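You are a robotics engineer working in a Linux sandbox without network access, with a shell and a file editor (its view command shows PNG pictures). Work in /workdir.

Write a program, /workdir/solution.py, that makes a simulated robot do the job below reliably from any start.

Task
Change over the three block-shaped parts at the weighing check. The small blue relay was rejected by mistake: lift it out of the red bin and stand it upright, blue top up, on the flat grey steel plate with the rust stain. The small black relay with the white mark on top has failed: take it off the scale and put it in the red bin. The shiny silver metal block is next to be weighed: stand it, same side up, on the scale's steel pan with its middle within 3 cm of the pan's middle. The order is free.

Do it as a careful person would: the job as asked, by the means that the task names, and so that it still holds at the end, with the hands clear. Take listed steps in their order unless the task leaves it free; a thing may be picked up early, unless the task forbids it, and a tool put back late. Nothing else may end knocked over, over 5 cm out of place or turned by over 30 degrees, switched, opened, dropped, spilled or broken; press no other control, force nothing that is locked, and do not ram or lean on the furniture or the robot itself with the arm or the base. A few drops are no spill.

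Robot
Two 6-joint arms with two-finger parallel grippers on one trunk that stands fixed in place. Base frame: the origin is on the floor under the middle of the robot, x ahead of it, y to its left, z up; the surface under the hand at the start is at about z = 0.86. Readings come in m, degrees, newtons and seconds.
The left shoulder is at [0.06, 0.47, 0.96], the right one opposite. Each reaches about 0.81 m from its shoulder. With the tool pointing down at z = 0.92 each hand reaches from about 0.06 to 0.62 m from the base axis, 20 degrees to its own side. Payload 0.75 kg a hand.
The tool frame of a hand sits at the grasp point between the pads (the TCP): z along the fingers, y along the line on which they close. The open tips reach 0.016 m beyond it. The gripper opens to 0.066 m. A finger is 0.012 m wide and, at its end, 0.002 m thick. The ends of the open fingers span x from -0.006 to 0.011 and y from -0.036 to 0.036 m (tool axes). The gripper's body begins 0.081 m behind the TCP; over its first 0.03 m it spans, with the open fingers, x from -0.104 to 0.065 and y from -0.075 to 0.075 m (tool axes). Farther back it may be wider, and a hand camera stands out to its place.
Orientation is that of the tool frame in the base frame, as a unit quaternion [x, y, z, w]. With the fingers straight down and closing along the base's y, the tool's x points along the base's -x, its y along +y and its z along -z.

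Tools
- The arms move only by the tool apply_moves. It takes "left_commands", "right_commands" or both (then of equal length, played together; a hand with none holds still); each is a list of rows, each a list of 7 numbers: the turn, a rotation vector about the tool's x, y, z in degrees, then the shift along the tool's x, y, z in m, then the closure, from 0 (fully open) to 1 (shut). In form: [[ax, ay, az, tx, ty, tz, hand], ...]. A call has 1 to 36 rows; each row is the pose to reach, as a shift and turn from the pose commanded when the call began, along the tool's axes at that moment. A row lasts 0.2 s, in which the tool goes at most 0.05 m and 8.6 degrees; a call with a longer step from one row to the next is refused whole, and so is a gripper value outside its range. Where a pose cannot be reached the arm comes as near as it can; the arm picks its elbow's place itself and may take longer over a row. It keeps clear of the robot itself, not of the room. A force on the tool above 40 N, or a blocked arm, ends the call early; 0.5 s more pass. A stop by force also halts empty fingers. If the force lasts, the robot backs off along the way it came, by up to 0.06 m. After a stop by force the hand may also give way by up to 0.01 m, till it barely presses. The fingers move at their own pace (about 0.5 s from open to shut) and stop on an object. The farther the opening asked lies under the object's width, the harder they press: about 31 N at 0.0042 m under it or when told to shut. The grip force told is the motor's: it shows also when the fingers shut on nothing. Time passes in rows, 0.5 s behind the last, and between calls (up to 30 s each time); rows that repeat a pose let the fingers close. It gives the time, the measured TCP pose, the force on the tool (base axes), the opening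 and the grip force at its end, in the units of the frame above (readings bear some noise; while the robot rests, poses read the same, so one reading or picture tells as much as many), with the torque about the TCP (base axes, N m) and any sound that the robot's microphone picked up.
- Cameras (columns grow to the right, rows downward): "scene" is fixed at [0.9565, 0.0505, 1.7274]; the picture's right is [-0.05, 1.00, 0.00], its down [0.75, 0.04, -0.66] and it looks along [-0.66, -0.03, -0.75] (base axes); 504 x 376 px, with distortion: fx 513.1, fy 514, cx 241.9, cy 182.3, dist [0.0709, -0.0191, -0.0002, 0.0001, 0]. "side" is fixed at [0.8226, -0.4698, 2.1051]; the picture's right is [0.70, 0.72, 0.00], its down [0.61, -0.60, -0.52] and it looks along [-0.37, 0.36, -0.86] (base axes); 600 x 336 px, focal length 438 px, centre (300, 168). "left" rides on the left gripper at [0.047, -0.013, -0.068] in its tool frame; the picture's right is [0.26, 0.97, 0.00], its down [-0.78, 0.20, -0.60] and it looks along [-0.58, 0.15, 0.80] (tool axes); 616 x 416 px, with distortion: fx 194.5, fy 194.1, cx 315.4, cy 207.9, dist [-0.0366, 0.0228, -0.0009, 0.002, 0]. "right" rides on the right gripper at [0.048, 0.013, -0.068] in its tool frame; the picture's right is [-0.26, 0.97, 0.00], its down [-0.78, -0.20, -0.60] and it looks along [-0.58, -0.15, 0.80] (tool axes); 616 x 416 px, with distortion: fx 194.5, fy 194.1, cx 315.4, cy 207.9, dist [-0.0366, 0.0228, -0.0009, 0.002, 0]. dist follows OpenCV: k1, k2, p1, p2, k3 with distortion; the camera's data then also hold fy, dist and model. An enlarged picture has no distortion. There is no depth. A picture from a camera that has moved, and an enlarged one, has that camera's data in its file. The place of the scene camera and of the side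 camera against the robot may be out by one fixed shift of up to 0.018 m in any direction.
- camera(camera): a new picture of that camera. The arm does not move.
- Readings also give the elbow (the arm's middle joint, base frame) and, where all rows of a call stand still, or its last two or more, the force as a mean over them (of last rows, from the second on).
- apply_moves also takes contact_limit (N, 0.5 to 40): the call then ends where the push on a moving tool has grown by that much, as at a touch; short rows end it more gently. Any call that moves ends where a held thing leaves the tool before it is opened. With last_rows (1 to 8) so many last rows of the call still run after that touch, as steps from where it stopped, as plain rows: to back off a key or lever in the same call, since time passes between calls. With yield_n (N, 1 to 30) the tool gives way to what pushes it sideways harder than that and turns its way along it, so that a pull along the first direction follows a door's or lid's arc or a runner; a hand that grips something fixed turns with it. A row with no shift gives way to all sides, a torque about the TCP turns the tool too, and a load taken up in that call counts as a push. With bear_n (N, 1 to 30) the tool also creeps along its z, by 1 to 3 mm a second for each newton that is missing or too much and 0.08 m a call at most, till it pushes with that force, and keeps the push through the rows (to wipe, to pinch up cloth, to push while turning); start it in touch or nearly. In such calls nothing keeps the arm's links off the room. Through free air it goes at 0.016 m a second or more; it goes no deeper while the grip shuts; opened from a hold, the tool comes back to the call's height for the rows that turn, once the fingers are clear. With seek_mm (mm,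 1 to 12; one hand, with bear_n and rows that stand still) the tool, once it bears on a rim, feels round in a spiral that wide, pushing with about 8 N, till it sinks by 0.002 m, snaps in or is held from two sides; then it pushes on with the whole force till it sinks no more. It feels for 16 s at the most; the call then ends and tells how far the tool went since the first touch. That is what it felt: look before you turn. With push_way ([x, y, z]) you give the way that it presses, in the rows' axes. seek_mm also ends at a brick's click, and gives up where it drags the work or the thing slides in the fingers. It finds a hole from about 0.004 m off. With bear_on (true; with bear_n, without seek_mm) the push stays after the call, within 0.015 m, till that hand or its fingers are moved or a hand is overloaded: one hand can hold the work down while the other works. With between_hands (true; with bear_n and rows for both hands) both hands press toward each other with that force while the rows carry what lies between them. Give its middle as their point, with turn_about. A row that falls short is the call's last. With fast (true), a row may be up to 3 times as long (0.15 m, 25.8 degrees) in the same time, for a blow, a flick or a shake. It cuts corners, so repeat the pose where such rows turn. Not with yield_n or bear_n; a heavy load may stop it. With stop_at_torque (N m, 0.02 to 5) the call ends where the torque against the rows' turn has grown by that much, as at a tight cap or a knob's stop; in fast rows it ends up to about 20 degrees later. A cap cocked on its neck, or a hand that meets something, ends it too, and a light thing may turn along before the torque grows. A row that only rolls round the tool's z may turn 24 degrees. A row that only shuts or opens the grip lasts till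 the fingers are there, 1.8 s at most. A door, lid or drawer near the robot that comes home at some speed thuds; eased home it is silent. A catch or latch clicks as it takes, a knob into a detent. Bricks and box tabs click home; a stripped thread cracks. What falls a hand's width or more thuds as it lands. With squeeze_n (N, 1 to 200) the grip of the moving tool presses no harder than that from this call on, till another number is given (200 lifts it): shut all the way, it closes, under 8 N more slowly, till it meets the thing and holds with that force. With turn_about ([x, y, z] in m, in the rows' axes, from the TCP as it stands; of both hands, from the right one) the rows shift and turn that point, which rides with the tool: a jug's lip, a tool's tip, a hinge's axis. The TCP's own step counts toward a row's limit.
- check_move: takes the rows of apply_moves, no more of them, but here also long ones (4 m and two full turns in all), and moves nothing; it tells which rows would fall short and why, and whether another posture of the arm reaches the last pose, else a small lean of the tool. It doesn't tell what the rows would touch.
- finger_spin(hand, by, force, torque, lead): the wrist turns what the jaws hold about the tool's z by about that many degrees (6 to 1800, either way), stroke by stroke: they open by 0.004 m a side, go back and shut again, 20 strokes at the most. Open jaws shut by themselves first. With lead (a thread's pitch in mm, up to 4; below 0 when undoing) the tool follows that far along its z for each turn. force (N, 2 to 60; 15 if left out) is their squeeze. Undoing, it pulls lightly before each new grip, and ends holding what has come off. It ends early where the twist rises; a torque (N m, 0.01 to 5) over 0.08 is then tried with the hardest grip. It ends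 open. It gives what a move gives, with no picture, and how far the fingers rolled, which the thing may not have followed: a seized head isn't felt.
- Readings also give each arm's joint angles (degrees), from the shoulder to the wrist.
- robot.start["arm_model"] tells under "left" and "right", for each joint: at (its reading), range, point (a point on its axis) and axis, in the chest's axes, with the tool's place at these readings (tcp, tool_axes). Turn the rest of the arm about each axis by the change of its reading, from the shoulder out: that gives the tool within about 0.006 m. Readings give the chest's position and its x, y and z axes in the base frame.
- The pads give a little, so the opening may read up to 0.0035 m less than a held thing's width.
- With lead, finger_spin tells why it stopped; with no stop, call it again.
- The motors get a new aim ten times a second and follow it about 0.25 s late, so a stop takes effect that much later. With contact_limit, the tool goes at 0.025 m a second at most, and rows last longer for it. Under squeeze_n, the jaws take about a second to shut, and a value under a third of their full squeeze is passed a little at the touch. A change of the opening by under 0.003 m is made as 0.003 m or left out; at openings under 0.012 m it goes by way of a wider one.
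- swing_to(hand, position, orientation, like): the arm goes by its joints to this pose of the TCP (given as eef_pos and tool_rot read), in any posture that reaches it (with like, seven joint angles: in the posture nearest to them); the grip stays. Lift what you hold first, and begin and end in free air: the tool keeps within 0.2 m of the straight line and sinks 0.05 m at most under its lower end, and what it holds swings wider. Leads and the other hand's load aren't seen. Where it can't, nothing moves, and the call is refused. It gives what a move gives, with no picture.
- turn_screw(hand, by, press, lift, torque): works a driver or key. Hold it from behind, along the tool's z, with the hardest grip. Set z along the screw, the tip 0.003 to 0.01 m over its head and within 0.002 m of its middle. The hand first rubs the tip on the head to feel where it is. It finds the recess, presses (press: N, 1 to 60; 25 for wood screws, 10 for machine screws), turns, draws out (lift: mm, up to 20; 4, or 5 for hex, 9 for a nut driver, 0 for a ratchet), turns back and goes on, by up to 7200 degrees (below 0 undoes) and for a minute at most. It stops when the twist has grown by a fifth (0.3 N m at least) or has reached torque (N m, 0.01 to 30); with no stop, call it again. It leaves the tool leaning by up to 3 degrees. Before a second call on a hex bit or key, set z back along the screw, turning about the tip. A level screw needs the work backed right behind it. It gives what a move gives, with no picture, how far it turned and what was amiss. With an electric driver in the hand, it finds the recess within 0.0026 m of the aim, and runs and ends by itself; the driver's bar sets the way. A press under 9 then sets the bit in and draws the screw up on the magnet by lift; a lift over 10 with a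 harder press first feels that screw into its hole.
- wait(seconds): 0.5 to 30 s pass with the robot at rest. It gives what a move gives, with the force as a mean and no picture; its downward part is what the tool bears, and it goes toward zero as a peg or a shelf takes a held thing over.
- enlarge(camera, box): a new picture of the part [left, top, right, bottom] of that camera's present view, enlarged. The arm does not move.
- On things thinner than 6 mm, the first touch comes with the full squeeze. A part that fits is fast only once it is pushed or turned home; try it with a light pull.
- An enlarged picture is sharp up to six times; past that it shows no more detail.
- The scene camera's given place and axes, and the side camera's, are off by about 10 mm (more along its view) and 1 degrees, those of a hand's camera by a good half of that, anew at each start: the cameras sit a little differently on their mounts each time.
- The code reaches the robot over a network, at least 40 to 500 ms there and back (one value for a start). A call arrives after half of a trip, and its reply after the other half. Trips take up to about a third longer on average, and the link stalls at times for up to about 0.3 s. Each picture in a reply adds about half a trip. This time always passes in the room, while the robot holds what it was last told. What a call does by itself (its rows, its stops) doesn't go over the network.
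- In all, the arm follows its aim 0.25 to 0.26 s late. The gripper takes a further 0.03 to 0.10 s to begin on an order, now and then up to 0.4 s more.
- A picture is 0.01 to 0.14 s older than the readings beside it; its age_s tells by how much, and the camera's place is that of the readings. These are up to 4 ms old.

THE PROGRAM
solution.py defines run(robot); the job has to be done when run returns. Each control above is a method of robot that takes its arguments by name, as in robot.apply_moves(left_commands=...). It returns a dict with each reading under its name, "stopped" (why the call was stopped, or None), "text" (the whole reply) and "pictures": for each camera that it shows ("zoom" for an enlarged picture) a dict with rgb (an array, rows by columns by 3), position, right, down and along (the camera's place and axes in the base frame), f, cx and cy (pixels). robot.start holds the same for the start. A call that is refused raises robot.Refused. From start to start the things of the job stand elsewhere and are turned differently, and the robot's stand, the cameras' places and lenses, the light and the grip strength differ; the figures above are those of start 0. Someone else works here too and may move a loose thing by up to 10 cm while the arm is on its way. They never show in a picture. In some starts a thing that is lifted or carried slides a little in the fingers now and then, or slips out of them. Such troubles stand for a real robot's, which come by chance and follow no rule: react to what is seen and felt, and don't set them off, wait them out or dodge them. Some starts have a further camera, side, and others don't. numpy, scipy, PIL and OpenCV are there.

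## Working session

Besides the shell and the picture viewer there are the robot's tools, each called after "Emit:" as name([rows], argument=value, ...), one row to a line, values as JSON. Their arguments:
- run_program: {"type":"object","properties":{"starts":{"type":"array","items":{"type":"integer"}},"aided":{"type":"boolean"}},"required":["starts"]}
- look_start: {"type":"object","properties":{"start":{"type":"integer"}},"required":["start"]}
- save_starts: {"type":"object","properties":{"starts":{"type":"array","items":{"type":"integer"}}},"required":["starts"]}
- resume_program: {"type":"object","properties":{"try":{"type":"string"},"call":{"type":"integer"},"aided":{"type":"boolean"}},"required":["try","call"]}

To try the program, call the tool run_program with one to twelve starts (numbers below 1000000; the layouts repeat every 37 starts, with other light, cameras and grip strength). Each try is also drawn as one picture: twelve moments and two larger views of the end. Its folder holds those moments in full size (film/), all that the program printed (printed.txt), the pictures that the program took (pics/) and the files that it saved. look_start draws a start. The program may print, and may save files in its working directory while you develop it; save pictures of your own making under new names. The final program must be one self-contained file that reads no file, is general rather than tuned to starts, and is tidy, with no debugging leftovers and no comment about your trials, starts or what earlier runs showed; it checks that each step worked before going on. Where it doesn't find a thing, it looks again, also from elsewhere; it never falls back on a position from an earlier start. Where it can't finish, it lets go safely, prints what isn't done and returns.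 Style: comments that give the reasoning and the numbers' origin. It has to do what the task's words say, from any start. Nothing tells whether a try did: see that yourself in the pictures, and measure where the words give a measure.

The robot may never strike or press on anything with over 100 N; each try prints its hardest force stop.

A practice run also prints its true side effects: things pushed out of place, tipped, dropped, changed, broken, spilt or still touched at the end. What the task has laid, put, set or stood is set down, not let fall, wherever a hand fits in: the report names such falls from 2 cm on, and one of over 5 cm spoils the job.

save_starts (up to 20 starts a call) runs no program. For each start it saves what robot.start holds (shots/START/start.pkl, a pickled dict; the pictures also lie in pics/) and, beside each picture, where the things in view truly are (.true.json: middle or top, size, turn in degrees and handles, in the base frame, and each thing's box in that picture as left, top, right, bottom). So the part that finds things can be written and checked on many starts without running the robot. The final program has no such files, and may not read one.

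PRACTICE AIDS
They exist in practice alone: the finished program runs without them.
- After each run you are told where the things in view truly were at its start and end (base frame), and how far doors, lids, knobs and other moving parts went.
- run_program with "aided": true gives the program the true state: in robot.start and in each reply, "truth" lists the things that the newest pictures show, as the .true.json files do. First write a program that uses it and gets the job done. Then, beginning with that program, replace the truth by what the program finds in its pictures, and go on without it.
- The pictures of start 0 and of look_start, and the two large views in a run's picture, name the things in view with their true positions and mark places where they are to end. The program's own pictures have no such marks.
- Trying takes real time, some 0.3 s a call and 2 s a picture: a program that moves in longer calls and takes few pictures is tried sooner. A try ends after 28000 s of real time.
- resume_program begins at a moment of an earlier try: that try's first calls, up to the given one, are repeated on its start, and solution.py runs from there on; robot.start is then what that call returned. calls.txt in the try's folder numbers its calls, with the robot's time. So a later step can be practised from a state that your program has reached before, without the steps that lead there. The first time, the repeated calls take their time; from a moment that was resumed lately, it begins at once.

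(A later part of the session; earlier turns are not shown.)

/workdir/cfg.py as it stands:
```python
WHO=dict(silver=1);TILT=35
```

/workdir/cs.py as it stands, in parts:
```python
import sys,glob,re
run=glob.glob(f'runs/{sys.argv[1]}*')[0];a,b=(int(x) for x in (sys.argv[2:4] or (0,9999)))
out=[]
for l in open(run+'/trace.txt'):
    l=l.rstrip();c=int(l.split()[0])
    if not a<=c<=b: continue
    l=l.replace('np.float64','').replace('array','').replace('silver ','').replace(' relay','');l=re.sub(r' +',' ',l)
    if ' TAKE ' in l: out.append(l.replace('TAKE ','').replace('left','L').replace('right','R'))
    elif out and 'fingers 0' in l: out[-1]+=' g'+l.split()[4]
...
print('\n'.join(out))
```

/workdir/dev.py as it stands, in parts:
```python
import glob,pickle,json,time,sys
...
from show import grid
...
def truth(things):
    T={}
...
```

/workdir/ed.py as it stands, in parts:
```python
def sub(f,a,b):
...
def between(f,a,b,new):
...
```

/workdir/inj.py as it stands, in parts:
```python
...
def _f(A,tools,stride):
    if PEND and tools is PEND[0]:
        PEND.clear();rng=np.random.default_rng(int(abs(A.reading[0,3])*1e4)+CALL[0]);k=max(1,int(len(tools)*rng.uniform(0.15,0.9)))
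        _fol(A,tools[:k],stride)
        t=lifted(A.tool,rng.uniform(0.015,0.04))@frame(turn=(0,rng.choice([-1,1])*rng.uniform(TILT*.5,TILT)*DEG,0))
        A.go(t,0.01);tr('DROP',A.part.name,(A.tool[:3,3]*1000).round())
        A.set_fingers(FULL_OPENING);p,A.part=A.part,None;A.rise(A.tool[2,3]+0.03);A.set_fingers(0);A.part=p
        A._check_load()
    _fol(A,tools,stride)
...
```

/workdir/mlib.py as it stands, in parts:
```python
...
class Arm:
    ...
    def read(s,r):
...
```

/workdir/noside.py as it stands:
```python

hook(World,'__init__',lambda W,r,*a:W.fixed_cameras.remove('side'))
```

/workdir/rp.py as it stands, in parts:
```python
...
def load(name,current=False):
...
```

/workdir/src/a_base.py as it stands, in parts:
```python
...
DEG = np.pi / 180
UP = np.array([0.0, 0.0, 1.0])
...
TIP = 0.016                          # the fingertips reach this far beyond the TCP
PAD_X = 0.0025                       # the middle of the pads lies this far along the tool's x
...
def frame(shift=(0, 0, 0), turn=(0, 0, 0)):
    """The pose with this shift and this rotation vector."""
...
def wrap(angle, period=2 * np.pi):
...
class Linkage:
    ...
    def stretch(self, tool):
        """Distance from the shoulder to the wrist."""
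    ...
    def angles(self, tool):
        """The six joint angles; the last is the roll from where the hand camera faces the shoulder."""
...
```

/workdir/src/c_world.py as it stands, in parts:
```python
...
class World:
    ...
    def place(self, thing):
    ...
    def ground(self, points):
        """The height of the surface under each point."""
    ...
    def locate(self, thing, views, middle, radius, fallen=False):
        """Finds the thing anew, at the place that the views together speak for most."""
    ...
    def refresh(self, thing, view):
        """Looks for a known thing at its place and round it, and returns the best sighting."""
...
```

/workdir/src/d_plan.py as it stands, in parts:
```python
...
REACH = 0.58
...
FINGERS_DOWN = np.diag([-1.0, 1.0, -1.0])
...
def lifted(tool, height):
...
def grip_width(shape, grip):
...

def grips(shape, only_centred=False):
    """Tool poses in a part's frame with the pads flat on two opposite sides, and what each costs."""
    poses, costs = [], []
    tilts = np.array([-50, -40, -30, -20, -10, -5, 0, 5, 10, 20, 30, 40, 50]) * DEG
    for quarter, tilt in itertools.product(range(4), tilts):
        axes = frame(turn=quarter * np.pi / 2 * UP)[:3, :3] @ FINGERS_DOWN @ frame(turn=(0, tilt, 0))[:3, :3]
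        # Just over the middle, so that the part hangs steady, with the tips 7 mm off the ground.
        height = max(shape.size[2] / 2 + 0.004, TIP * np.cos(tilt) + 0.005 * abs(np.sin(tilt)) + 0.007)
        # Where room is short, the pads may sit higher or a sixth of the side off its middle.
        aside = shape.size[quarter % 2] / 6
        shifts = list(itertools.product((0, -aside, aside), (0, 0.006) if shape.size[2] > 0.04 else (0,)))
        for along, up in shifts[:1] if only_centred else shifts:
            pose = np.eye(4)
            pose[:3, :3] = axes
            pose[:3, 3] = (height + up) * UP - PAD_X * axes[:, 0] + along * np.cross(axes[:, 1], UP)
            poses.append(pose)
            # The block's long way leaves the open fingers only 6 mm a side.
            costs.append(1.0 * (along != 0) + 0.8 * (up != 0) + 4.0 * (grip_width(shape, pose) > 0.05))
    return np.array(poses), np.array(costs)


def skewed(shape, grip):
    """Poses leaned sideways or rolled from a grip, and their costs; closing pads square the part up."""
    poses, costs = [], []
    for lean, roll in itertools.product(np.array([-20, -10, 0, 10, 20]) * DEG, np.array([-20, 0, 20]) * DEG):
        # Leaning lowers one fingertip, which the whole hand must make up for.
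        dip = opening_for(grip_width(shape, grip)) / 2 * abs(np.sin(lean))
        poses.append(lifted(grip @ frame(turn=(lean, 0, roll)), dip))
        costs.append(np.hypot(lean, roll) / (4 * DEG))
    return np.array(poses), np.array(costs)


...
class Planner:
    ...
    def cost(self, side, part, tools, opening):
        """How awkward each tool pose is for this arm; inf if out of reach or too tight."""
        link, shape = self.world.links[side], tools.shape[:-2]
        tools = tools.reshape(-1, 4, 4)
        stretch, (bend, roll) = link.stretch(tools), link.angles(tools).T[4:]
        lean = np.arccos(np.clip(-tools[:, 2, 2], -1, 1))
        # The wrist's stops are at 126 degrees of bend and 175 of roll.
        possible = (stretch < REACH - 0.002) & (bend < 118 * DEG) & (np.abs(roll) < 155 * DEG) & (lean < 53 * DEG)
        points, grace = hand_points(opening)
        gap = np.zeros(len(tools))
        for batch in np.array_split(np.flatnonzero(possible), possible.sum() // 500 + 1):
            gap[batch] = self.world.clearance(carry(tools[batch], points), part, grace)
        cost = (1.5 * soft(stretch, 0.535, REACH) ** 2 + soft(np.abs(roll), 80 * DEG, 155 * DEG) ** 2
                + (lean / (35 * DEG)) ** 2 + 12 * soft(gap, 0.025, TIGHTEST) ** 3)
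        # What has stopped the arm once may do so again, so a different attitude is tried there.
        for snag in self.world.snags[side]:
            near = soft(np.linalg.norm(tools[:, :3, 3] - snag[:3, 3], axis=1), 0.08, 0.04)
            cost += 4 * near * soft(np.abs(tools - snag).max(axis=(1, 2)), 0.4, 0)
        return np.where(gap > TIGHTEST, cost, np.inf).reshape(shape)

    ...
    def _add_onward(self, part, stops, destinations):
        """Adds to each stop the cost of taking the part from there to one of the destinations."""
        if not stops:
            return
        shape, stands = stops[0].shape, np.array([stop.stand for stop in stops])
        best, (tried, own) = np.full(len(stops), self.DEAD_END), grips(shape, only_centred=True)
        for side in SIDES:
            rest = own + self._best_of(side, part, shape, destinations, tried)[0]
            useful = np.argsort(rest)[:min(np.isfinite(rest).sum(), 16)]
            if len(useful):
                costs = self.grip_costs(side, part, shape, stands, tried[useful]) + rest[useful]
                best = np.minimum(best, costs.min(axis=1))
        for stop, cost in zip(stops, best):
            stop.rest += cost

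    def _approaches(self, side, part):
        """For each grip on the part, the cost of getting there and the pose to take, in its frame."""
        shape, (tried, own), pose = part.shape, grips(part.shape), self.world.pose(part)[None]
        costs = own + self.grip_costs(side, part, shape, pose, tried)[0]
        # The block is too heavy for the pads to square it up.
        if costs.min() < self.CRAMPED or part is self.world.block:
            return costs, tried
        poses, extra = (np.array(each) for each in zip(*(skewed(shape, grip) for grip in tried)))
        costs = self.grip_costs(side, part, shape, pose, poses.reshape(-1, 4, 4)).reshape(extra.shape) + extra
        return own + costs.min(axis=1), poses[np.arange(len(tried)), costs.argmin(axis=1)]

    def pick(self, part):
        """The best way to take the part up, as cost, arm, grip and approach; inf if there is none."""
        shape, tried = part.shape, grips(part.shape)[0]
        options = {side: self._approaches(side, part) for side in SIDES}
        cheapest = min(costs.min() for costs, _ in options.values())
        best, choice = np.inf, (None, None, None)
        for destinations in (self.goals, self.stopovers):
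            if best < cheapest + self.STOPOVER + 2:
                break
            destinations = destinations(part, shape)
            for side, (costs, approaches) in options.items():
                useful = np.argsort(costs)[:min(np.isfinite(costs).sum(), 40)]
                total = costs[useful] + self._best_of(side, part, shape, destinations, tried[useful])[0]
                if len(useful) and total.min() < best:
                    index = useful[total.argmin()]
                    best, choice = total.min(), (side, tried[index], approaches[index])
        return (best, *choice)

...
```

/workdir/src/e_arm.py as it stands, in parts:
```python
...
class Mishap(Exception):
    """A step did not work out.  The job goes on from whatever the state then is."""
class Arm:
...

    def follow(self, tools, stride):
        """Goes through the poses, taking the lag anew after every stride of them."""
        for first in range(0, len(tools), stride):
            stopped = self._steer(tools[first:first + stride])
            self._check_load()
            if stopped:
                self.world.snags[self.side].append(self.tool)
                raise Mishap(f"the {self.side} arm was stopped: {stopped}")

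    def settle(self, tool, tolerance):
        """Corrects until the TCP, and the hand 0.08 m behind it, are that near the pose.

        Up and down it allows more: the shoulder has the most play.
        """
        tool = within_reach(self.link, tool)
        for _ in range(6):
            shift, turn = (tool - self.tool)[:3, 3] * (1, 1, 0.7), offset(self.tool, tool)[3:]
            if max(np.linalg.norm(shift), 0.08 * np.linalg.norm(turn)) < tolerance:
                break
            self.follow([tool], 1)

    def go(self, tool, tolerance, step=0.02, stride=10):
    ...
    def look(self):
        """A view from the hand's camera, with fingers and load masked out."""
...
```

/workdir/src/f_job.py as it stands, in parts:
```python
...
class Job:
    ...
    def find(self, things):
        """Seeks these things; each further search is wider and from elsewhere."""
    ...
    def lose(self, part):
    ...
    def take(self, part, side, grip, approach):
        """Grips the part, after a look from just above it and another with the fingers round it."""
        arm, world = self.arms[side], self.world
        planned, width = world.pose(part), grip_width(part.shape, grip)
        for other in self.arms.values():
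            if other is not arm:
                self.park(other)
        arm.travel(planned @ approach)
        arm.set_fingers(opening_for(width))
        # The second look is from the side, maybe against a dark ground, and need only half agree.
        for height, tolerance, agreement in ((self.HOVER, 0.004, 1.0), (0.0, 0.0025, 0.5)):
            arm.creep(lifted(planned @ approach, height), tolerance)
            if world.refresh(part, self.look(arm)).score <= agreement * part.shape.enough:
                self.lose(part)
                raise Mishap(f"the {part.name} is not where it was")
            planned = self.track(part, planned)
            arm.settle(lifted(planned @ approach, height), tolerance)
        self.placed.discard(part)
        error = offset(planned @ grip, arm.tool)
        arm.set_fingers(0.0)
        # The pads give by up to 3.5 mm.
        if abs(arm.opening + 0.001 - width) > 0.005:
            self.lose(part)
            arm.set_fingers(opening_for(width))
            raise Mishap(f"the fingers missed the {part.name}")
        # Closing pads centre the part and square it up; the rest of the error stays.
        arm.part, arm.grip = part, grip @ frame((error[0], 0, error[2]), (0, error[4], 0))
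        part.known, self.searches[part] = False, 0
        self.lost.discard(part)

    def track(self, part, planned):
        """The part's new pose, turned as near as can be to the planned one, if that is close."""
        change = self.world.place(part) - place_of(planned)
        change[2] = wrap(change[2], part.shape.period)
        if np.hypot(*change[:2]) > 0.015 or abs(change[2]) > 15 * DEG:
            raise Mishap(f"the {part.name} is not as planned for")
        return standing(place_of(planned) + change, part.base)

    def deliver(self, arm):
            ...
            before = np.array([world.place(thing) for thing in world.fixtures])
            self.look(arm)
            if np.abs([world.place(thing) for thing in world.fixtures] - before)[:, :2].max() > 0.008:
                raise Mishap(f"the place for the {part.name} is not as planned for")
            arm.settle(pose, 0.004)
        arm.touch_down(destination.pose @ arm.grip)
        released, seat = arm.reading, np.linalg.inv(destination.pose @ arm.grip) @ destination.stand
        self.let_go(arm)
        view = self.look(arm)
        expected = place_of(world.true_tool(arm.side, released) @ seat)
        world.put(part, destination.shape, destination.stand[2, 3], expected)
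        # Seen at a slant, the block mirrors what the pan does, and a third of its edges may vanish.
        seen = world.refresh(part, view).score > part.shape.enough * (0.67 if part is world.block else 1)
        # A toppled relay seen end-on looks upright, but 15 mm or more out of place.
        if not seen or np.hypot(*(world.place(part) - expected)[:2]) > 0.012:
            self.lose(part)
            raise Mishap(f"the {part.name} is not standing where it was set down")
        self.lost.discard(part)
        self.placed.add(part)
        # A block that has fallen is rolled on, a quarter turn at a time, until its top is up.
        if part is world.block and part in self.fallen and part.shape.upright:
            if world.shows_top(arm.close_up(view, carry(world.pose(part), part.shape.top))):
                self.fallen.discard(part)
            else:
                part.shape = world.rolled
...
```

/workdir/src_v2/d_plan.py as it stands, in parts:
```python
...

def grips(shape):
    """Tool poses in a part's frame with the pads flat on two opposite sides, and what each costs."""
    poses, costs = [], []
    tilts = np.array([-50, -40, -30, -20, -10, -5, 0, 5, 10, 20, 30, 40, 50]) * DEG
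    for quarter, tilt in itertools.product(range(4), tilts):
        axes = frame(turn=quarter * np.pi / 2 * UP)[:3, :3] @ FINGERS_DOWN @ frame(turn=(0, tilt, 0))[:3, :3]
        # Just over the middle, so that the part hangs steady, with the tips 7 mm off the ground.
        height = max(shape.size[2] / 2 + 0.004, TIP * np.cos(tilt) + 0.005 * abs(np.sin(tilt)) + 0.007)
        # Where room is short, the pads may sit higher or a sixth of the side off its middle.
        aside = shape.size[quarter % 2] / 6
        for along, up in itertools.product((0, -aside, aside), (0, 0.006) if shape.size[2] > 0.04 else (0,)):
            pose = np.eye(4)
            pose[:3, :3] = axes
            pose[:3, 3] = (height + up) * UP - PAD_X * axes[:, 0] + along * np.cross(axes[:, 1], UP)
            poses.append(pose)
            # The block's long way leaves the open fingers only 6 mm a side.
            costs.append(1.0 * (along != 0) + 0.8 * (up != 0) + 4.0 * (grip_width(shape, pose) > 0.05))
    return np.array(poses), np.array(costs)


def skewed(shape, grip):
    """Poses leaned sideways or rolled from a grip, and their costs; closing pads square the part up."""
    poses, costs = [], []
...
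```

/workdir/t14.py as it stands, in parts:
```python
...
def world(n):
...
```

```bash
cd /workdir; export OMP_NUM_THREADS=1; python3 - <<'E'
import pickle,numpy as np
S,LOG,OV=pickle.load(open('runs/020_start115/log.pkl','rb'))
for c,n,k,r,p in LOG:
    if 122<=c<=172:
        f=lambda s:np.round(np.array(r.get(s+'_eef_pos',[]))*1000).astype(int).tolist()
        t=r.get('truth') or [];t=t['things'] if isinstance(t,dict) else t
        x=[(np.round(np.array(x['centre'])*1000).astype(int).tolist(),x['yaw'],x.get('tilt')) for x in t if 'billet' in x['name'] or 'bin' in x['name']]
        if c in(122,125,126,128,130) or 138<=c<=143 or c>156: print(c,n[:5],k.get('camera',''),f('left'),f('right'),np.round(r.get('right_elbow',[]),2) if c>160 else x)
E
cat ov.py; python3 ov.py 020_start115 141 142 143
```

```text
122 apply  [297, 424, 1151] [230, 193, 919] [([490, 200, 922], -90.0, 0), ([236, 180, 909], 169.0, 0)]
125 apply  [297, 424, 1151] [321, 46, 982] [([490, 200, 922], -90.0, 0), ([332, 37, 968], 154.0, 26)]
126 apply  [297, 424, 1152] [320, 46, 982] [([493, 206, 922], -92.0, 0), ([397, 80, 887], 78.0, 90)]
128 apply  [296, 424, 1152] [322, 46, 1021] [([493, 206, 922], -92.0, 0), ([397, 80, 887], 78.0, 90)]
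130 apply  [296, 424, 1152] [323, 44, 1063] [([493, 206, 922], -92.0, 0), ([397, 80, 887], 78.0, 90)]
138 apply  [296, 424, 1152] [329, 34, 1098] [([493, 206, 922], -92.0, 0), ([397, 80, 887], 78.0, 90)]
139 apply  [296, 424, 1152] [329, 34, 1098] [([493, 206, 922], -92.0, 0), ([397, 80, 887], 78.0, 90)]
140 apply  [309, 197, 1126] [329, 35, 1099] [([493, 206, 922], -92.0, 0), ([397, 80, 887], 78.0, 90)]
141 camer scene [] [] [([493, 206, 922], -92.0, 0), ([397, 80, 887], 78.0, 90)]
142 camer left [] [] [([493, 206, 922], -92.0, 0), ([397, 80, 887], 78.0, 90)]
143 camer right [] [] [([493, 206, 922], -92.0, 0), ([397, 80, 887], 78.0, 90)]
157 camer left [] [] [([493, 206, 922], -92.0, 0), ([397, 80, 887], 78.0, 90)]
158 apply  [188, 149, 993] [368, -141, 1062] [([493, 206, 922], -92.0, 0), ([397, 80, 887], 78.0, 90)]
159 apply  [188, 147, 1035] [368, -141, 1062] [([493, 206, 922], -92.0, 0), ([397, 80, 887], 78.0, 90)]
160 apply  [188, 147, 1037] [357, 47, 1170] [([493, 206, 922], -92.0, 0), ([397, 80, 887], 78.0, 90)]
161 apply  [188, 147, 1037] [359, 32, 1186] [ 0.12 -0.35  1.24]
162 apply  [188, 147, 1038] [373, 48, 1185] [ 0.13 -0.32  1.22]
163 apply  [188, 147, 1038] [364, 37, 1172] [ 0.12 -0.34  1.23]
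164 apply  [188, 147, 1038] [372, 47, 1186] [ 0.13 -0.33  1.22]
165 apply  [188, 147, 1038] [364, 37, 1172] [ 0.12 -0.34  1.23]
166 apply  [188, 146, 1039] [373, 45, 1186] [ 0.13 -0.33  1.22]
167 apply  [188, 146, 1039] [365, 38, 1172] [ 0.12 -0.34  1.23]
168 apply  [370, 106, 1096] [391, 12, 1200] [ 0.12 -0.36  1.24]
169 apply  [381, 131, 1115] [323, 125, 1240] [ 0.11 -0.31  1.22]
170 apply  [377, 125, 1113] [367, -64, 1228] [ 0.1  -0.41  1.26]
171 apply  [377, 125, 1113] [368, -75, 1227] [ 0.1  -0.42  1.26]
172 apply  [377, 125, 1113] [368, -75, 1227] [ 0.1  -0.42  1.26]
import sys,pickle,cv2,numpy as np,glob
from show import grid
# ov.py RUN call call ... [c = crop round the fingers]
run=glob.glob(f'runs/{sys.argv[1]}*')[0];S,LOG,OV=pickle.load(open(run+'/log.pkl','rb'))
crop='c' in sys.argv;calls=[int(a) for a in sys.argv[2:] if a.isdigit()];ims=[];lab=[]
for c in calls:
    got=[cv2.imdecode(j,1) for k,j in OV if k==c] or [cv2.imdecode(p['rgb'],1) for l in LOG if l[0]==c for p in l[4].values()]
    for im in got:
        if crop and im.shape[1]==616: im=cv2.resize(im[10:270,170:470],None,fx=1.4,fy=1.4,interpolation=cv2.INTER_CUBIC)
        ims.append(im);lab.append(c)
grid(ims,'v/a.png',min(len(ims),4 if crop else 3),1 if crop or len(ims)<3 else 0.85,lab)
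```

```bash
cd /workdir; export OMP_NUM_THREADS=1; python3 - <<'E'
import pickle,numpy as np
S,LOG,OV=pickle.load(open('runs/020_start115/log.pkl','rb'))
for c,n,k,r,p in LOG:
    if (120<=c<=139 or 144<=c<=150 or 160<=c<=162) and 'right_commands' in k:
        print(c,len(k['right_commands']),np.round(k['right_commands'][-1][:3]),np.round(np.array(k['right_commands'][-1][3:6])*1000),np.round(np.array(r['right_eef_pos'])*1000),np.round(r['right_joint angles']),r['right_wrist_force'])
for c in (131,132,133): print(LOG[c-1][3]['text'][:330].replace('\n',' | '))
print([ (j['range']) for j in S['arm_model']['right']['joints']] if 'joints' in S['arm_model']['right'] else S['arm_model']['right']['range'])
E
grep -B8 -m1 DROP runs/020_start115/trace.txt | cut -c1-170
```

```text
120 2 [-0. -0.  0.] [-0. -0.  0.] [230. 192. 893.] [76. 47.  0. 59.  0. 32. -4.] [-0.2, -0.2, -0.2]
121 3 [ 0. -0.  0.] [-20.  -1. -20.] [228. 190. 897.] [76. 47.  0. 57. -0. 35. -3.] [1.0, 2.2, -12.6]
122 1 [ 0. -2.  0.] [-15.  -3. -14.] [230. 193. 919.] [76. 45.  0. 57.  0. 35. -4.] [0.5, 3.2, -11.6]
123 8 [6. 1. 6.] [ 32. -72. -56.] [288. 118. 948.] [69. 32.  0. 75. -1. 30. -1.] [4.6, 15.2, -8.2]
124 6 [5. 2. 5.] [ 26. -65. -42.] [333.  53. 968.] [63. 23.  0. 85. -2. 31. -1.] [10.1, 21.3, -3.7]
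125 6 [  0. -25.  -0.] [12.  7. -4.] [321.  46. 982.] [ 63.  17.   0. 108.   3. -13.  -5.] [2.0, 4.5, 1.9]
126 2 [ 0.  0. -0.] [0. 0. 0.] [320.  46. 982.] [ 63.  17.   0. 108.   2. -14.  -4.] [-0.7, 3.4, 0.7]
127 2 [ 0. -2. -0.] [-51.  -2. -19.] [ 322.   46. 1020.] [ 63.  14.   0. 105.   4.  -9.  -7.] [0.1, 1.1, -9.8]
128 2 [-0. -0.  0.] [ 0. -0. -0.] [ 322.   46. 1021.] [ 63.  14.   0. 105.   5.  -9.  -8.] [3.3, 4.3, -5.6]
129 3 [-0. -0.  0.] [-38.  -2. -14.] [ 322.   44. 1060.] [ 63.  10.   0. 102.  13.  -2. -16.] [-0.5, 2.8, -9.2]
130 2 [-2. -2. -0.] [-33.   7.  -8.] [ 323.   44. 1063.] [ 63.  10.   0. 102.  15.  -2. -17.] [-0.8, 2.1, -9.2]
131 2 [0. 0. 0.] [-0. -0. -0.] [ 322.   45. 1064.] [ 63.  10.   0. 102.  16.  -2. -19.] [4.2, 7.0, -4.6]
132 10 [17. 38. 37.] [   4.  -58. -106.] [ 328.   36. 1088.] [ 62.   8.   0. 102.  30.  -2. -29.] [2.7, 9.0, -5.6]
133 6 [18. 20. 21.] [ 27. -55. -64.] [ 329.   33. 1093.] [ 62.   7.   0. 102.  33.  -1. -32.] [7.8, 14.1, -3.9]
134 1 [3. 3. 0.] [-8.  8. 35.] [ 329.   33. 1093.] [ 62.   7.   0. 102.  40.  -2. -39.] [2.9, 7.7, -3.4]
135 1 [1. 0. 0.] [-1.  1.  5.] [ 329.   34. 1096.] [ 62.   7.   0. 101.  56.  -2. -55.] [-3.2, -3.6, -0.1]
136 1 [-0. -0. -0.] [ 0. -0. -0.] [ 329.   34. 1097.] [ 62.   7.   0. 101.  57.  -2. -55.] [-2.2, -4.1, -0.2]
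137 1 [-0. -0. -0.] [ 0. -0.  0.] [ 329.   34. 1097.] [ 62.   7.   0. 101.  57.  -2. -55.] [-2.4, -2.3, 0.6]
138 1 [-0. -0. -0.] [ 0. -0.  0.] [ 329.   34. 1098.] [ 62.   7.   0. 101.  57.  -2. -55.] [-1.5, -1.5, -0.7]
139 1 [-0. -0. -0.] [ 0. -0.  0.] [ 329.   34. 1098.] [ 62.   7.   0. 101.  56.  -2. -54.] [-2.1, -0.7, -0.5]
144 20 [-18. -20. -21.] [  -1. -107.  -16.] [ 329.   35. 1102.] [ 62.   7.   0. 101.  52.  -2. -50.] [0.3, -0.5, 0.0]
145 7 [20. 13. 19.] [  70. -121. -121.] [ 370. -138. 1061.] [  51.  -11.    0.  120.  147.  -15. -131.] [8.7, 11.8, -1.1]
146 1 [-0. -0. -0.] [-0. -0. -0.] [ 369. -139. 1061.] [  51.  -11.    0.  120.  148.  -16. -132.] [7.9, 11.3, -2.3]
147 1 [-0. -0. -0.] [ 0. -0.  0.] [ 369. -139. 1061.] [  51.  -11.    0.  120.  148.  -16. -132.] [8.0, 9.7, -1.1]
148 1 [-0. -0. -0.] [-0. -0.  0.] [ 369. -139. 1061.] [  51.  -11.    0.  120.  148.  -16. -132.] [6.8, 10.1, -2.4]
149 1 [-0. -0. -0.] [-0. -0.  0.] [ 369. -139. 1061.] [  51.  -11.    0.  120.  148.  -16. -132.] [7.2, 9.2, -2.7]
150 1 [-0. -0. -0.] [-0. -0.  0.] [ 369. -140. 1061.] [  51.  -11.    0.  120.  148.  -16. -132.] [6.9, 9.8, -2.0]
160 16 [-6. -2. -3.] [-124.  176.   36.] [ 357.   47. 1170.] [  65.   14.    0.   70.  155.  -40. -140.] [-1.5, -2.3, -7.9]
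161 1 [3. 4. 2.] [-3. -9. -6.] [ 359.   32. 1186.] [  65.   14.    0.   65.  158.  -48. -141.] [-6.6, -12.7, -9.2]
162 1 [1. 3. 0.] [-8.  3. 23.] [ 373.   48. 1185.] [  64.   21.    0.   54.  161.  -55. -144.] [-9.4, -17.4, -11.2]
time_s: 245.2 | left_eef_pos: [0.2963, 0.4244, 1.1517] | left_tool_rot: [-0.037, 0.999, -0.015, -0.001] | left_wrist_force: [2.1, 0.6, 0.6] | left_mean force: [2.65, -0.29, 0.91] | left_wrist_torque: [0.0, 0.02, -0.03] | left_width: 0.0551 | left_grasp_force: 0.0 | left_joint angles: [9.5, -20.0, 0.0, 92.7, 1.8, 107.1, 14.2] | left_elbow: [0.014,
time_s: 246.8 | left_eef_pos: [0.2963, 0.4245, 1.1518] | left_tool_rot: [-0.037, 0.999, -0.015, -0.001] | left_wrist_force: [2.9, -0.7, 1.1] | left_wrist_torque: [-0.02, -0.04, -0.06] | left_width: 0.0551 | left_grasp_force: 0.1 | left_joint angles: [9.5, -20.0, 0.0, 92.7, 1.8, 107.1, 14.2] | left_elbow: [0.014, 0.4779, 1.2621] | right_eef_pos: [
time_s: 248.0 | left_eef_pos: [0.2962, 0.4245, 1.1518] | left_tool_rot: [-0.037, 0.999, -0.015, -0.001] | left_wrist_force: [2.4, -0.2, 0.8] | left_wrist_torque: [-0.07, 0.0, -0.05] | left_width: 0.0551 | left_grasp_force: 0.0 | left_joint angles: [9.5, -20.0, 0.0, 92.7, 1.8, 107.1, 14.2] | left_elbow: [0.014, 0.4779, 1.2621] | right_eef_pos: [0.
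[[-175.0, 175.0], [-104.0, 70.0], [0.0, 0.0], [2.0, 178.0], [-175.0, 175.0], [-105.0, 126.0], [-175.0, 175.0]]
 98   touch [14.5, 0.0] dz -0.1 Fz [5.5, 6.7, 10.6]
102   refresh black relay left True m0.90 c1.00 s1.00 (460,178,1) z864
102 TAKE silver block right (237,180,-15) z860 w42 tilt-40 h29 yaw75 cost[2.9]
113   refresh silver block right True m0.68 c1.00 s1.00 (237,181,-16) z860
118   refresh steel plate right False m0.22 c1.00 s1.00 (295,351,88) z860
118   refresh silver block right True m0.80 c1.00 s0.95 (237,181,-15) z860
120   fingers 0 -> 40.8 23.2
120 DELIVER silver block right (array([ 442., -111.,  910.]), 45, np.float64(0.0))
125 DROP silver block [330.  43. 988.]
```

```bash
cd /workdir; export OMP_NUM_THREADS=1; python3 - <<'E'
import pickle,numpy as np,glob
for run in sorted(glob.glob('runs/01[6-9]*')):
    S,LOG,OV=pickle.load(open(run+'/log.pkl','rb'))
    J=np.array([l[3][s+'_joint angles'] for l in LOG if 'left_joint angles' in l[3] for s in('left','right')])
    b=J[:,5]*np.cos(np.radians(J[:,4]))
    print(run[5:].replace('start',''),'%.0f/%.0f/%.0f'%(b.min(),np.abs(J[:,4]).max(),np.abs(J[:,6]).max()),end='  ')
E
cat > /tmp/e6.py <<'E'
import sys;sys.path.insert(0,'/workdir')
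from ed import *
between('d_plan.py','def grips(shape, only_centred=False):','def skewed','''def grips(shape):
    """Tool poses in a part's frame with the pads flat on two sides, their costs, and which are centred."""
    poses, costs, centred = [], [], []
    tilts = np.array([-50, -40, -30, -20, -10, -5, 0, 5, 10, 20, 30, 40, 50]) * DEG
    for quarter, tilt in itertools.product(range(4), tilts):
        axes = frame(turn=quarter * np.pi / 2 * UP)[:3, :3] @ FINGERS_DOWN @ frame(turn=(0, tilt, 0))[:3, :3]
        # Just over the middle, so that the part hangs steady, with the tips 7 mm off the ground.
        height = max(shape.size[2] / 2 + 0.004, TIP * np.cos(tilt) + 0.005 * abs(np.sin(tilt)) + 0.007)
        # Where room is short, the pads may sit higher or a sixth of the side off its middle.
        aside = shape.size[quarter % 2] / 6
        for along, up in itertools.product((0, -aside, aside), (0, 0.006) if shape.size[2] > 0.04 else (0,)):
            pose = np.eye(4)
            pose[:3, :3] = axes
            pose[:3, 3] = (height + up) * UP - PAD_X * axes[:, 0] + along * np.cross(axes[:, 1], UP)
            poses.append(pose)
            centred.append(along == up == 0)
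            # The block's long way leaves the open fingers only 6 mm a side.
            costs.append(1.0 * (along != 0) + 0.8 * (up != 0) + 4.0 * (grip_width(shape, pose) > 0.05))
    return np.array(poses), np.array(costs), np.array(centred)


''')
sub('d_plan.py','''        best, (tried, own) = np.full(len(stops), self.DEAD_END), grips(shape, only_centred=True)
''','''        best, (tried, own, centred) = np.full(len(stops), self.DEAD_END), grips(shape)
        tried, own = tried[centred], own[centred]
''')
sub('d_plan.py','shape, (tried, own), pose = part.shape','shape, (tried, own, _), pose = part.shape')
sub('d_plan.py','shape, tried = part.shape, grips(part.shape)[0]','shape, (tried, _, centred) = part.shape, grips(part.shape)')
sub('d_plan.py','''                useful = np.argsort(costs)[:min(np.isfinite(costs).sum(), 40)]
''','''                # The 30 cheapest grips, and the centred ones that a stopover was chosen for.
                useful = np.flatnonzero(np.isfinite(costs) & (centred | (costs <= np.sort(costs)[29])))
''')
sub('d_plan.py','''        stretch, (bend, roll) = link.stretch(tools), link.angles(tools).T[4:]
''','''        stretch, (twist, bend, roll) = link.stretch(tools), link.angles(tools).T[3:]
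''')
sub('d_plan.py','''        # The wrist's stops are at 126 degrees of bend and 175 of roll.
        possible = (stretch < REACH - 0.002) & (bend < 118 * DEG) & (np.abs(roll) < 155 * DEG) & (lean < 53 * DEG)
''','''        # The wrist's stops are at 126 degrees of bend and 175 of roll.  It must also stay bent
        # downward: where it is straight, two of its axes fall together and swing wildly.
        possible = ((stretch < REACH - 0.002) & (lean < 53 * DEG) & (np.abs(roll) < 155 * DEG)
                    & (bend < 118 * DEG) & (bend * np.cos(twist) > 15 * DEG))
''')
sub('e_arm.py','''            if max(np.linalg.norm(shift), 0.08 * np.linalg.norm(turn)) < tolerance:
                break
            self.follow([tool], 1)
''','''            error = max(np.linalg.norm(shift), 0.08 * np.linalg.norm(turn))
            if error < tolerance:
                return
            self.follow([tool], 1)
        # Friction accounts for 10 mm at most.
        if error > tolerance + 0.01:
            self._snag("does not get to its aim")
''')
sub('e_arm.py','''                self.world.snags[self.side].append(self.tool)
                raise Mishap(f"the {self.side} arm was stopped: {stopped}")
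''','''                self._snag(f"was stopped: {stopped}")
''')
sub('e_arm.py','''    def follow(self, tools, stride):
''','''    def _snag(self, what):
        self.world.snags[self.side].append(self.tool)
        raise Mishap(f"the {self.side} arm {what}")

    def follow(self, tools, stride):
''')
sub('f_job.py','''        planned, width = world.pose(part), grip_width(part.shape, grip)
''','''        shape, planned, width = part.shape, world.pose(part), grip_width(part.shape, grip)
''')
sub('f_job.py','''            if world.refresh(part, self.look(arm)).score <= agreement * part.shape.enough:
                self.lose(part)
                raise Mishap(f"the {part.name} is not where it was")
            planned = self.track(part, planned)
''','''            view = self.look(arm)
            # How a stray part lies is told better from here than it was from afar.
            if height and part in self.lost:
                world.locate(part, [view], world.place(part), 0.02, fallen=True)
            if not part.known or world.refresh(part, view).score <= agreement * shape.enough:
                self.lose(part)
                raise Mishap(f"the {part.name} is not where it was")
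            planned = self.track(part, shape, planned)
''')
sub('f_job.py','def track(self, part, planned):','def track(self, part, shape, planned):')
sub('f_job.py','''        change[2] = wrap(change[2], part.shape.period)
        if np.hypot(*change[:2]) > 0.015 or abs(change[2]) > 15 * DEG:
''','''        change[2] = wrap(change[2], shape.period)
        if part.shape is not shape or np.hypot(*change[:2]) > 0.015 or abs(change[2]) > 15 * DEG:
''')
E
python3 /tmp/e6.py; python3 - <<'E'
s=open('/workdir/inj.py').read()
s=s.replace("        A.go(t,0.01);","        a=A.link.angles(t)\n        if a[4]*np.cos(a[3])<15*DEG: t=lifted(A.tool,0.03)\n        A.go(t,0.01);")
open('/workdir/inj.py','w').write(s)
E
grep -n "grips(" *.py | grep -v solution; python3 build.py cfg.py inj.py noside.py
```

```text
016_0 36/28/123  016_1 -2/98/164  016_15 6/71/99  016_2 7/77/176  017_40 -2/101/136  017_46 27/17/144  017_47 18/58/155  017_48 6/17/147  018_74 36/27/64  018_76 61/18/108  018_78 21/11/72  018_80 50/10/64  018_82 46/28/127  018_84 47/35/127  019_75 38/32/133  019_77 52/18/138  019_85 5/29/77  019_87 40/18/52  019_88 2/87/123  019_90 39/19/126  019_92 33/13/76  019_93 52/21/134  inj2.py:12:    shape,(tried,own),pose=part.shape,grips(part.shape),P.world.pose(part)[None]
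t14.py:17:            W.put(W.blue,W.blue.shapes[1],BIN_FLOOR,(bx+x,by+y,turn*DEG));t,own=grips(W.blue.shape)
1757 lines
```

```bash
cd /workdir; export OMP_NUM_THREADS=1; python3 - <<'E'
import pickle,numpy as np,glob
for run in ['runs/019_start85','runs/019_start88','runs/018_start78']:
    S,LOG,OV=pickle.load(open(run+'/log.pkl','rb'));print(run)
    for l in LOG:
        for s in('left','right'):
            if s+'_commands' in l[2]:
                J=np.array(l[3][s+'_joint angles']);b=J[5]*np.cos(np.radians(J[4]))
                if b<22: print(l[0],s,np.round(np.array(l[3][s+'_eef_pos'])*1000),J.round())
E
python3 cs.py 019_start88; cat t15.py; cat t13.py
```

```text
runs/019_start85
118 left [322. 168. 960.] [ 50.  -8.   0. 128.  -8.  21.   7.]
119 left [321. 168. 949.] [ 51.  -7.   0. 130.  -9.  19.   8.]
121 left [322. 166. 920.] [ 51.  -3.   0. 132. -12.  13.  11.]
122 left [324. 168. 895.] [ 50.   0.   0. 134. -18.   8.  18.]
123 left [322. 167. 885.] [ 51.   2.   0. 134. -29.   6.  29.]
125 left [321. 166. 884.] [ 50.   2.   0. 135. -26.   5.  26.]
126 left [317. 167. 907.] [ 51.  -2.   0. 133. -12.  11.  11.]
127 left [320. 167. 940.] [ 51.  -6.   0. 130.  -9.  18.   8.]
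runs/019_start88
104 left [309. 127. 982.] [ 69.  -3.   0. 124. -63.  37.  92.]
105 left [310. 128. 951.] [ 69.   0.   0. 126. -69.  36. 100.]
107 left [308. 129. 924.] [ 69.   4.   0. 128. -76.  34. 109.]
108 left [309. 128. 894.] [ 69.   8.   0. 130. -85.  33. 120.]
109 left [309. 131. 887.] [ 69.   9.   0. 130. -87.  33. 123.]
110 left [308. 128. 887.] [ 69.  10.   0. 130. -87.  34. 123.]
112 left [308. 128. 887.] [ 69.  10.   0. 130. -86.  34. 122.]
113 left [308. 131. 912.] [ 69.   5.   0. 129. -78.  34. 112.]
114 left [308. 129. 948.] [ 69.   1.   0. 126. -69.  36. 102.]
115 left [308. 125. 978.] [ 70.  -2.   0. 123. -63.  39.  93.]
118 left [333.  77. 961.] [ 67.   7.   0. 114. -62.  33.  88.]
119 left [389. -18. 962.] [ 62.  23.   0.  90. -44.  27.  60.]
runs/018_start78
132 right [ 445. -104.  959.] [ 43.  13.   0. 102.   3.  22.  -7.]
133 right [ 447. -103.  958.] [ 43.  14.   0. 103.   3.  21.  -7.]
134 right [ 446. -103.  957.] [ 43.  14.   0. 103.   4.  21.  -8.]
 8 blue L (454,203,-1) z864 w27 tilt5 h33 yaw-91 cost[4.1, 103.5, 4.8] g26.9 >  299, 350, 870, -90, 0.0 
 36 black R (335,-190,19) z910 w27 tilt-10 h27 yaw19 cost[6.0, 4.8] g26.9 >  344, 0, 910, 30, 5.7 
 64 black L (344,2,29) z910 w27 tilt-5 h27 yaw-61 cost[2.1, 4.9] g26.9 >  461, 182, 864, -90, 0.8 
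 97 block L (312,135,69) z860 w42 tilt-50 h29 yaw-21 cost[4.7] g40.9 >  447, -109, 910, -45, 0.5  |137 CONFIRM True [(-0.02), (0.11), (0.06), (0.05)]
from dev import *
# planner feasibility after someone has slid a part by 5 to 10 cm
rng=np.random.default_rng(int(sys.argv[1]));bad=0;tot=0
for st in range(int(sys.argv[1]),20,2):
    S=pickle.load(open(f'shots/{st}/start.pkl','rb'))
    T=truth(sum([json.load(open(f'shots/{st}/pics/000_{c}.true.json'))['things'] for c in S['pictures']],[]))
    W=World(S);P=Planner(W)
    for n in sys.argv[2:]:
        for m in T: th=getattr(W,m);W.put(th,th.shape,th.base,T[m])
        W.blue.known=W.block.known=W.black.known=False
        th=getattr(W,n);th.known=True;out=[]
        for k in range(6):
            for _ in range(200):
                a=rng.uniform(0,6.3);d=rng.uniform(.05,.1)*np.array([np.cos(a),np.sin(a),0]);ok=True
                for f in np.linspace(0,1,8):
                    pts=carry(standing(T[n]+f*d,th.base),along_edges(th.shape.edges,0.005)[0]);
                    ok&=np.abs(W.ground(pts)-th.base).max()<1e-4 and pts[:,0].min()>0.22 and W.clearance(pts+0.002*UP,th,0.02)>0.004
                    if n=='block': ok&=W.clearance(pts[pts[:,2]<0.87]+0.02*UP,th,0.0)>0.004
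                if ok: break
            if not ok: continue
            W.put(th,th.shape,th.base,T[n]+d);c=P.pick(th)[0];tot+=1
            if c>12: bad+=c>50;out.append('%.0f@%s'%(c,((T[n]+d-T['bin'])*(1000,1000,1/DEG)).round()))
        if out: print(st,n,T['bin'][:2],*out,flush=True)
print(bad,'of',tot)
from dev import *
def desc(W,side,tool):
    a=attitude(W.links[side],tool);return '%s yaw%4.0f st%.3f'%(side[0],a[5]/DEG,W.links[side].stretch(tool))
for st in map(int,sys.argv[1:]):
    S=pickle.load(open(f'shots/{st}/start.pkl','rb'))
    T=truth(sum([json.load(open(f'shots/{st}/pics/000_{c}.true.json'))['things'] for c in S['pictures']],[]))
    W=World(S);P=Planner(W)
    for n in T: th=getattr(W,n);W.put(th,th.shape,th.base,T[n])
    for n in('blue','black','block'):
        th=getattr(W,n);out=[];t0=time.time()
        for leg in range(3):
            c=P.pick(th);P.dbg=c[0];c=c[1:]
            if c[0] is None: out.append('NONE');break
            side,g=c;op=opening_for(grip_width(th.shape,g));pts,gr=hand_points(op);t=W.pose(th)@g
            d=P.release(side,th,g,t);t2=d.pose@g
            out.append('[%.1f w%.0f t%3.0f h%.0f %s c%.0f -> %.2f,%.2f %s c%.0f]'%(P.dbg,grip_width(th.shape,g)*1000,np.arcsin(g[2,0])/DEG,g[2,3]*1000,desc(W,side,t),1000*W.clearance(carry(t,pts),th,gr),*d.pose[:2,3],desc(W,side,t2)[2:],1000*W.clearance(carry(t2,pts),th,gr)))
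            W.put(th,d.shape,d.stand[2,3],place_of(d.stand))
            if d.stand[2,3]!=BENCH and (n!='block' or np.linalg.norm(d.stand[:2,3]-T['scale'][:2])<0.02): break
        print(st,n[:3],*out,'%.0fs'%(time.time()-t0),flush=True)
```

```bash
cd /workdir; export OMP_NUM_THREADS=1; python3 - <<'E'
import pickle,numpy as np,glob,re,collections
S,LOG,OV=pickle.load(open('runs/020_start115/log.pkl','rb'))
for c in (132,133,134,145,160):
    r=LOG[c-1][3];print(c,[k for k in r if not k.startswith(('left','right'))],r['stopped'],[l for l in r['text'].split('\n') if not re.match(r'(left|right)_|time_s|chest',l)])
C=collections.Counter()
for run in sorted(glob.glob('runs/0[12]*')):
    try: S,LOG,OV=pickle.load(open(run+'/log.pkl','rb'))
    except Exception: continue
    for l in LOG:
        if l[1]=='apply_moves':
            for t in l[3]['text'].split('\n'):
                if not re.match(r'(left|right)_|time_s|chest',t): C[re.sub(r'-?[\d.]+','#',t)[:170]]+=1
for k,v in C.most_common(20): print(v,k)
E
```

```text
132 ['stopped', 'text', 'time_s', 'chest position', 'chest axes', 'truth'] None ["right hand out of reach, approached as far as the arm can: row 2 (row 2: the arm can't take that pose from this posture; short by 0.013 m and 6.0 degrees)", "right joints allow a turn about the tool's z of: [270.0, -140.0]"]
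133 ['stopped', 'text', 'time_s', 'chest position', 'chest axes', 'truth'] None ["right hand out of reach, approached as far as the arm can: row 1 (row 1: the arm can't take that pose from this posture; short by 0.028 m and 5.0 degrees)", "right joints allow a turn about the tool's z of: [280.0, -140.0]"]
134 ['stopped', 'text', 'time_s', 'chest position', 'chest axes', 'truth'] None ["right hand out of reach, approached as far as the arm can: row 1 (row 1: the arm can't take that pose from this posture; short by 0.036 m and 5.0 degrees)", "right joints allow a turn about the tool's z of: [280.0, -130.0]"]
145 ['stopped', 'text', 'time_s', 'chest position', 'chest axes', 'truth'] None ["right joints allow a turn about the tool's z of: [310.0, -40.0]"]
160 ['stopped', 'text', 'time_s', 'chest position', 'chest axes', 'truth'] None ["right joints allow a turn about the tool's z of: [310.0, -30.0]"]
5224 right joints allow a turn about the tool's z of: [#, #]
3432 left joints allow a turn about the tool's z of: [#, #]
290 stops so far: #, the hardest at # N
7 stopped in row # (right hand): the force on the tool passed its limit at # N (the readings are from after the stop); the commanded pose is now the measured one
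7 right hand out of reach, approached as far as the arm can: row # (row #: the arm can't take that pose from this posture; short by # m and # degrees)
4 heard: thud
4 right hand out of reach, approached as far as the arm can: row # (row #: joint # at its end (# is at the shoulder); short by # m and # degrees)
3 stopped in row # (right hand): the held thing left the tool; the commanded pose is now the measured one
2 stopped in row # (left hand): the force on the tool passed its limit at # N (the readings are from after the stop); the commanded pose is now the measured one
2 stopped in row # (left hand): the held thing left the tool; the commanded pose is now the measured one
2 right hand out of reach, approached as far as the arm can: row # (row #: the arm is stretched; short by # m and # degrees)
1 stopped in row # (left hand): the force on the tool passed its limit at # N (the readings are from after the stop) (hand on the other arm); the commanded pose is now the 
1 right hand out of reach, approached as far as the arm can: row # (row #: the arm would meet the other arm; short by # m and # degrees)
1 the left wrist leant on something, up to # N
1 stopped in row # (right hand): the force on the tool passed its limit at # N (the readings are from after the stop) (hand on the other arm); the commanded pose is now the
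```

```bash
cd /workdir; export OMP_NUM_THREADS=1; python3 - <<'E'
import pickle,numpy as np,glob,re,collections
for run in sorted(glob.glob('runs/0[012]*')):
    try: S,LOG,OV=pickle.load(open(run+'/log.pkl','rb'));LOG[0][3]['text']
    except Exception: continue
    for l in LOG:
        if l[1]=='apply_moves':
            for t in l[3]['text'].split('\n'):
                if 'out of reach' in t or 'leant' in t or 'passed its limit' in t:
                    s='left' if 'left_commands' in l[2] else 'right'
                    print(run[5:],l[0],t[t.find('(row'):][:80] if 'reach' in t else t[:40],np.round(np.array(l[3][s+'_eef_pos'])*1000),np.round(l[3][s+'_joint angles']).astype(int))
E
```

```text
010_start41 143 stopped in row 2 (right hand): the force [232. 192. 897.] [75 54  0 40  0 54 -2]
010_start41 145 stopped in row 3 (right hand): the force [231. 190. 925.] [76 53  0 37  0 58 -2]
010_start41 147 stopped in row 1 (right hand): the force [231. 191. 938.] [76 52  0 37  0 58 -2]
010_start41 148 stopped in row 3 (right hand): the force [229. 185. 916.] [76 52  0 41  0 56 -2]
010_start41 150 stopped in row 2 (right hand): the force [229. 183. 935.] [76 50  0 40  0 58 -2]
010_start41 151 stopped in row 3 (right hand): the force [228. 182. 946.] [76 50  0 39  0 59 -2]
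010_start45 131 stopped in row 3 (right hand): the force [235. 119. 922.] [ 68  50   0  39  16  78 -71]
016_start0 168 stopped in row 1 (left hand): the force  [292.  27. 923.] [ 61  27   0  78   5  69 -60]
017_start40 325 (row 1: the arm can't take that pose from this posture; short by 0.0 m and 3.0 d [304.  -1. 909.] [65 30  0 76 -8 63 38]
017_start47 273 stopped in row 1 (left hand): the force  [ 437. -156.  986.] [60 48  0 46 -4 28 32]
020_start111 809 (row 1: the arm can't take that pose from this posture; short by 0.0 m and 3.0 d [ 368. -119.  961.] [49 22  0 79 -2 78 21]
020_start115 130 (row 1: the arm can't take that pose from this posture; short by 0.011 m and 1.0 [ 323.   44. 1063.] [ 63  10   0 102  15  -2 -17]
020_start115 132 (row 2: the arm can't take that pose from this posture; short by 0.013 m and 6.0 [ 328.   36. 1088.] [ 62   8   0 102  30  -2 -29]
020_start115 133 (row 1: the arm can't take that pose from this posture; short by 0.028 m and 5.0 [ 329.   33. 1093.] [ 62   7   0 102  33  -1 -32]
020_start115 134 (row 1: the arm can't take that pose from this posture; short by 0.036 m and 5.0 [ 329.   33. 1093.] [ 62   7   0 102  40  -2 -39]
020_start115 144 (row 1: the arm can't take that pose from this posture; short by 0.013 m and 7.0 [ 329.   35. 1102.] [ 62   7   0 101  52  -2 -50]
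020_start115 168 stopped in row 9 (left hand): the force  [ 370.  106. 1096.] [ 49  24   0  50   2 103  41]
020_start115 169 (row 7: the arm would meet the other arm; short by 0.024 m and 5.0 degrees) [ 323.  125. 1240.] [ 74  22   0  65  94 -26 -95]
020_start115 169 the left wrist leant on something, up to [ 323.  125. 1240.] [ 74  22   0  65  94 -26 -95]
020_start115 169 stopped in row 7 (right hand): the force [ 323.  125. 1240.] [ 74  22   0  65  94 -26 -95]
020_start115 170 (row 10: joint 4 at its end (1 is at the shoulder); short by 0.02 m and 5.0 degr [ 367.  -64. 1228.] [  55    2    0   70  175  -57 -150]
020_start115 171 (row 2: joint 4 at its end (1 is at the shoulder); short by 0.021 m and 5.0 degr [ 368.  -75. 1227.] [  54    2    0   69  175  -61 -150]
020_start115 190 (row 15: the arm is stretched; short by 0.011 m and 3.0 degrees) [ 221.  143. 1146.] [  83   45    0   15  155  -81 -122]
020_start115 192 (row 2: the arm is stretched; short by 0.009 m and 1.0 degrees) [ 225.  138. 1131.] [  83   45    0   17  155  -83 -121]
020_start115 249 (row 5: joint 6 at its end (1 is at the shoulder); short by 0.021 m and 5.0 degr [ 265. -128. 1143.] [  62  -25    0  117  169  -30 -175]
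020_start115 272 (row 16: joint 6 at its end (1 is at the shoulder); short by 0.003 m and 2.0 deg [ 251.   -7. 1143.] [  73   -7    0  106  135  -19 -174]
```

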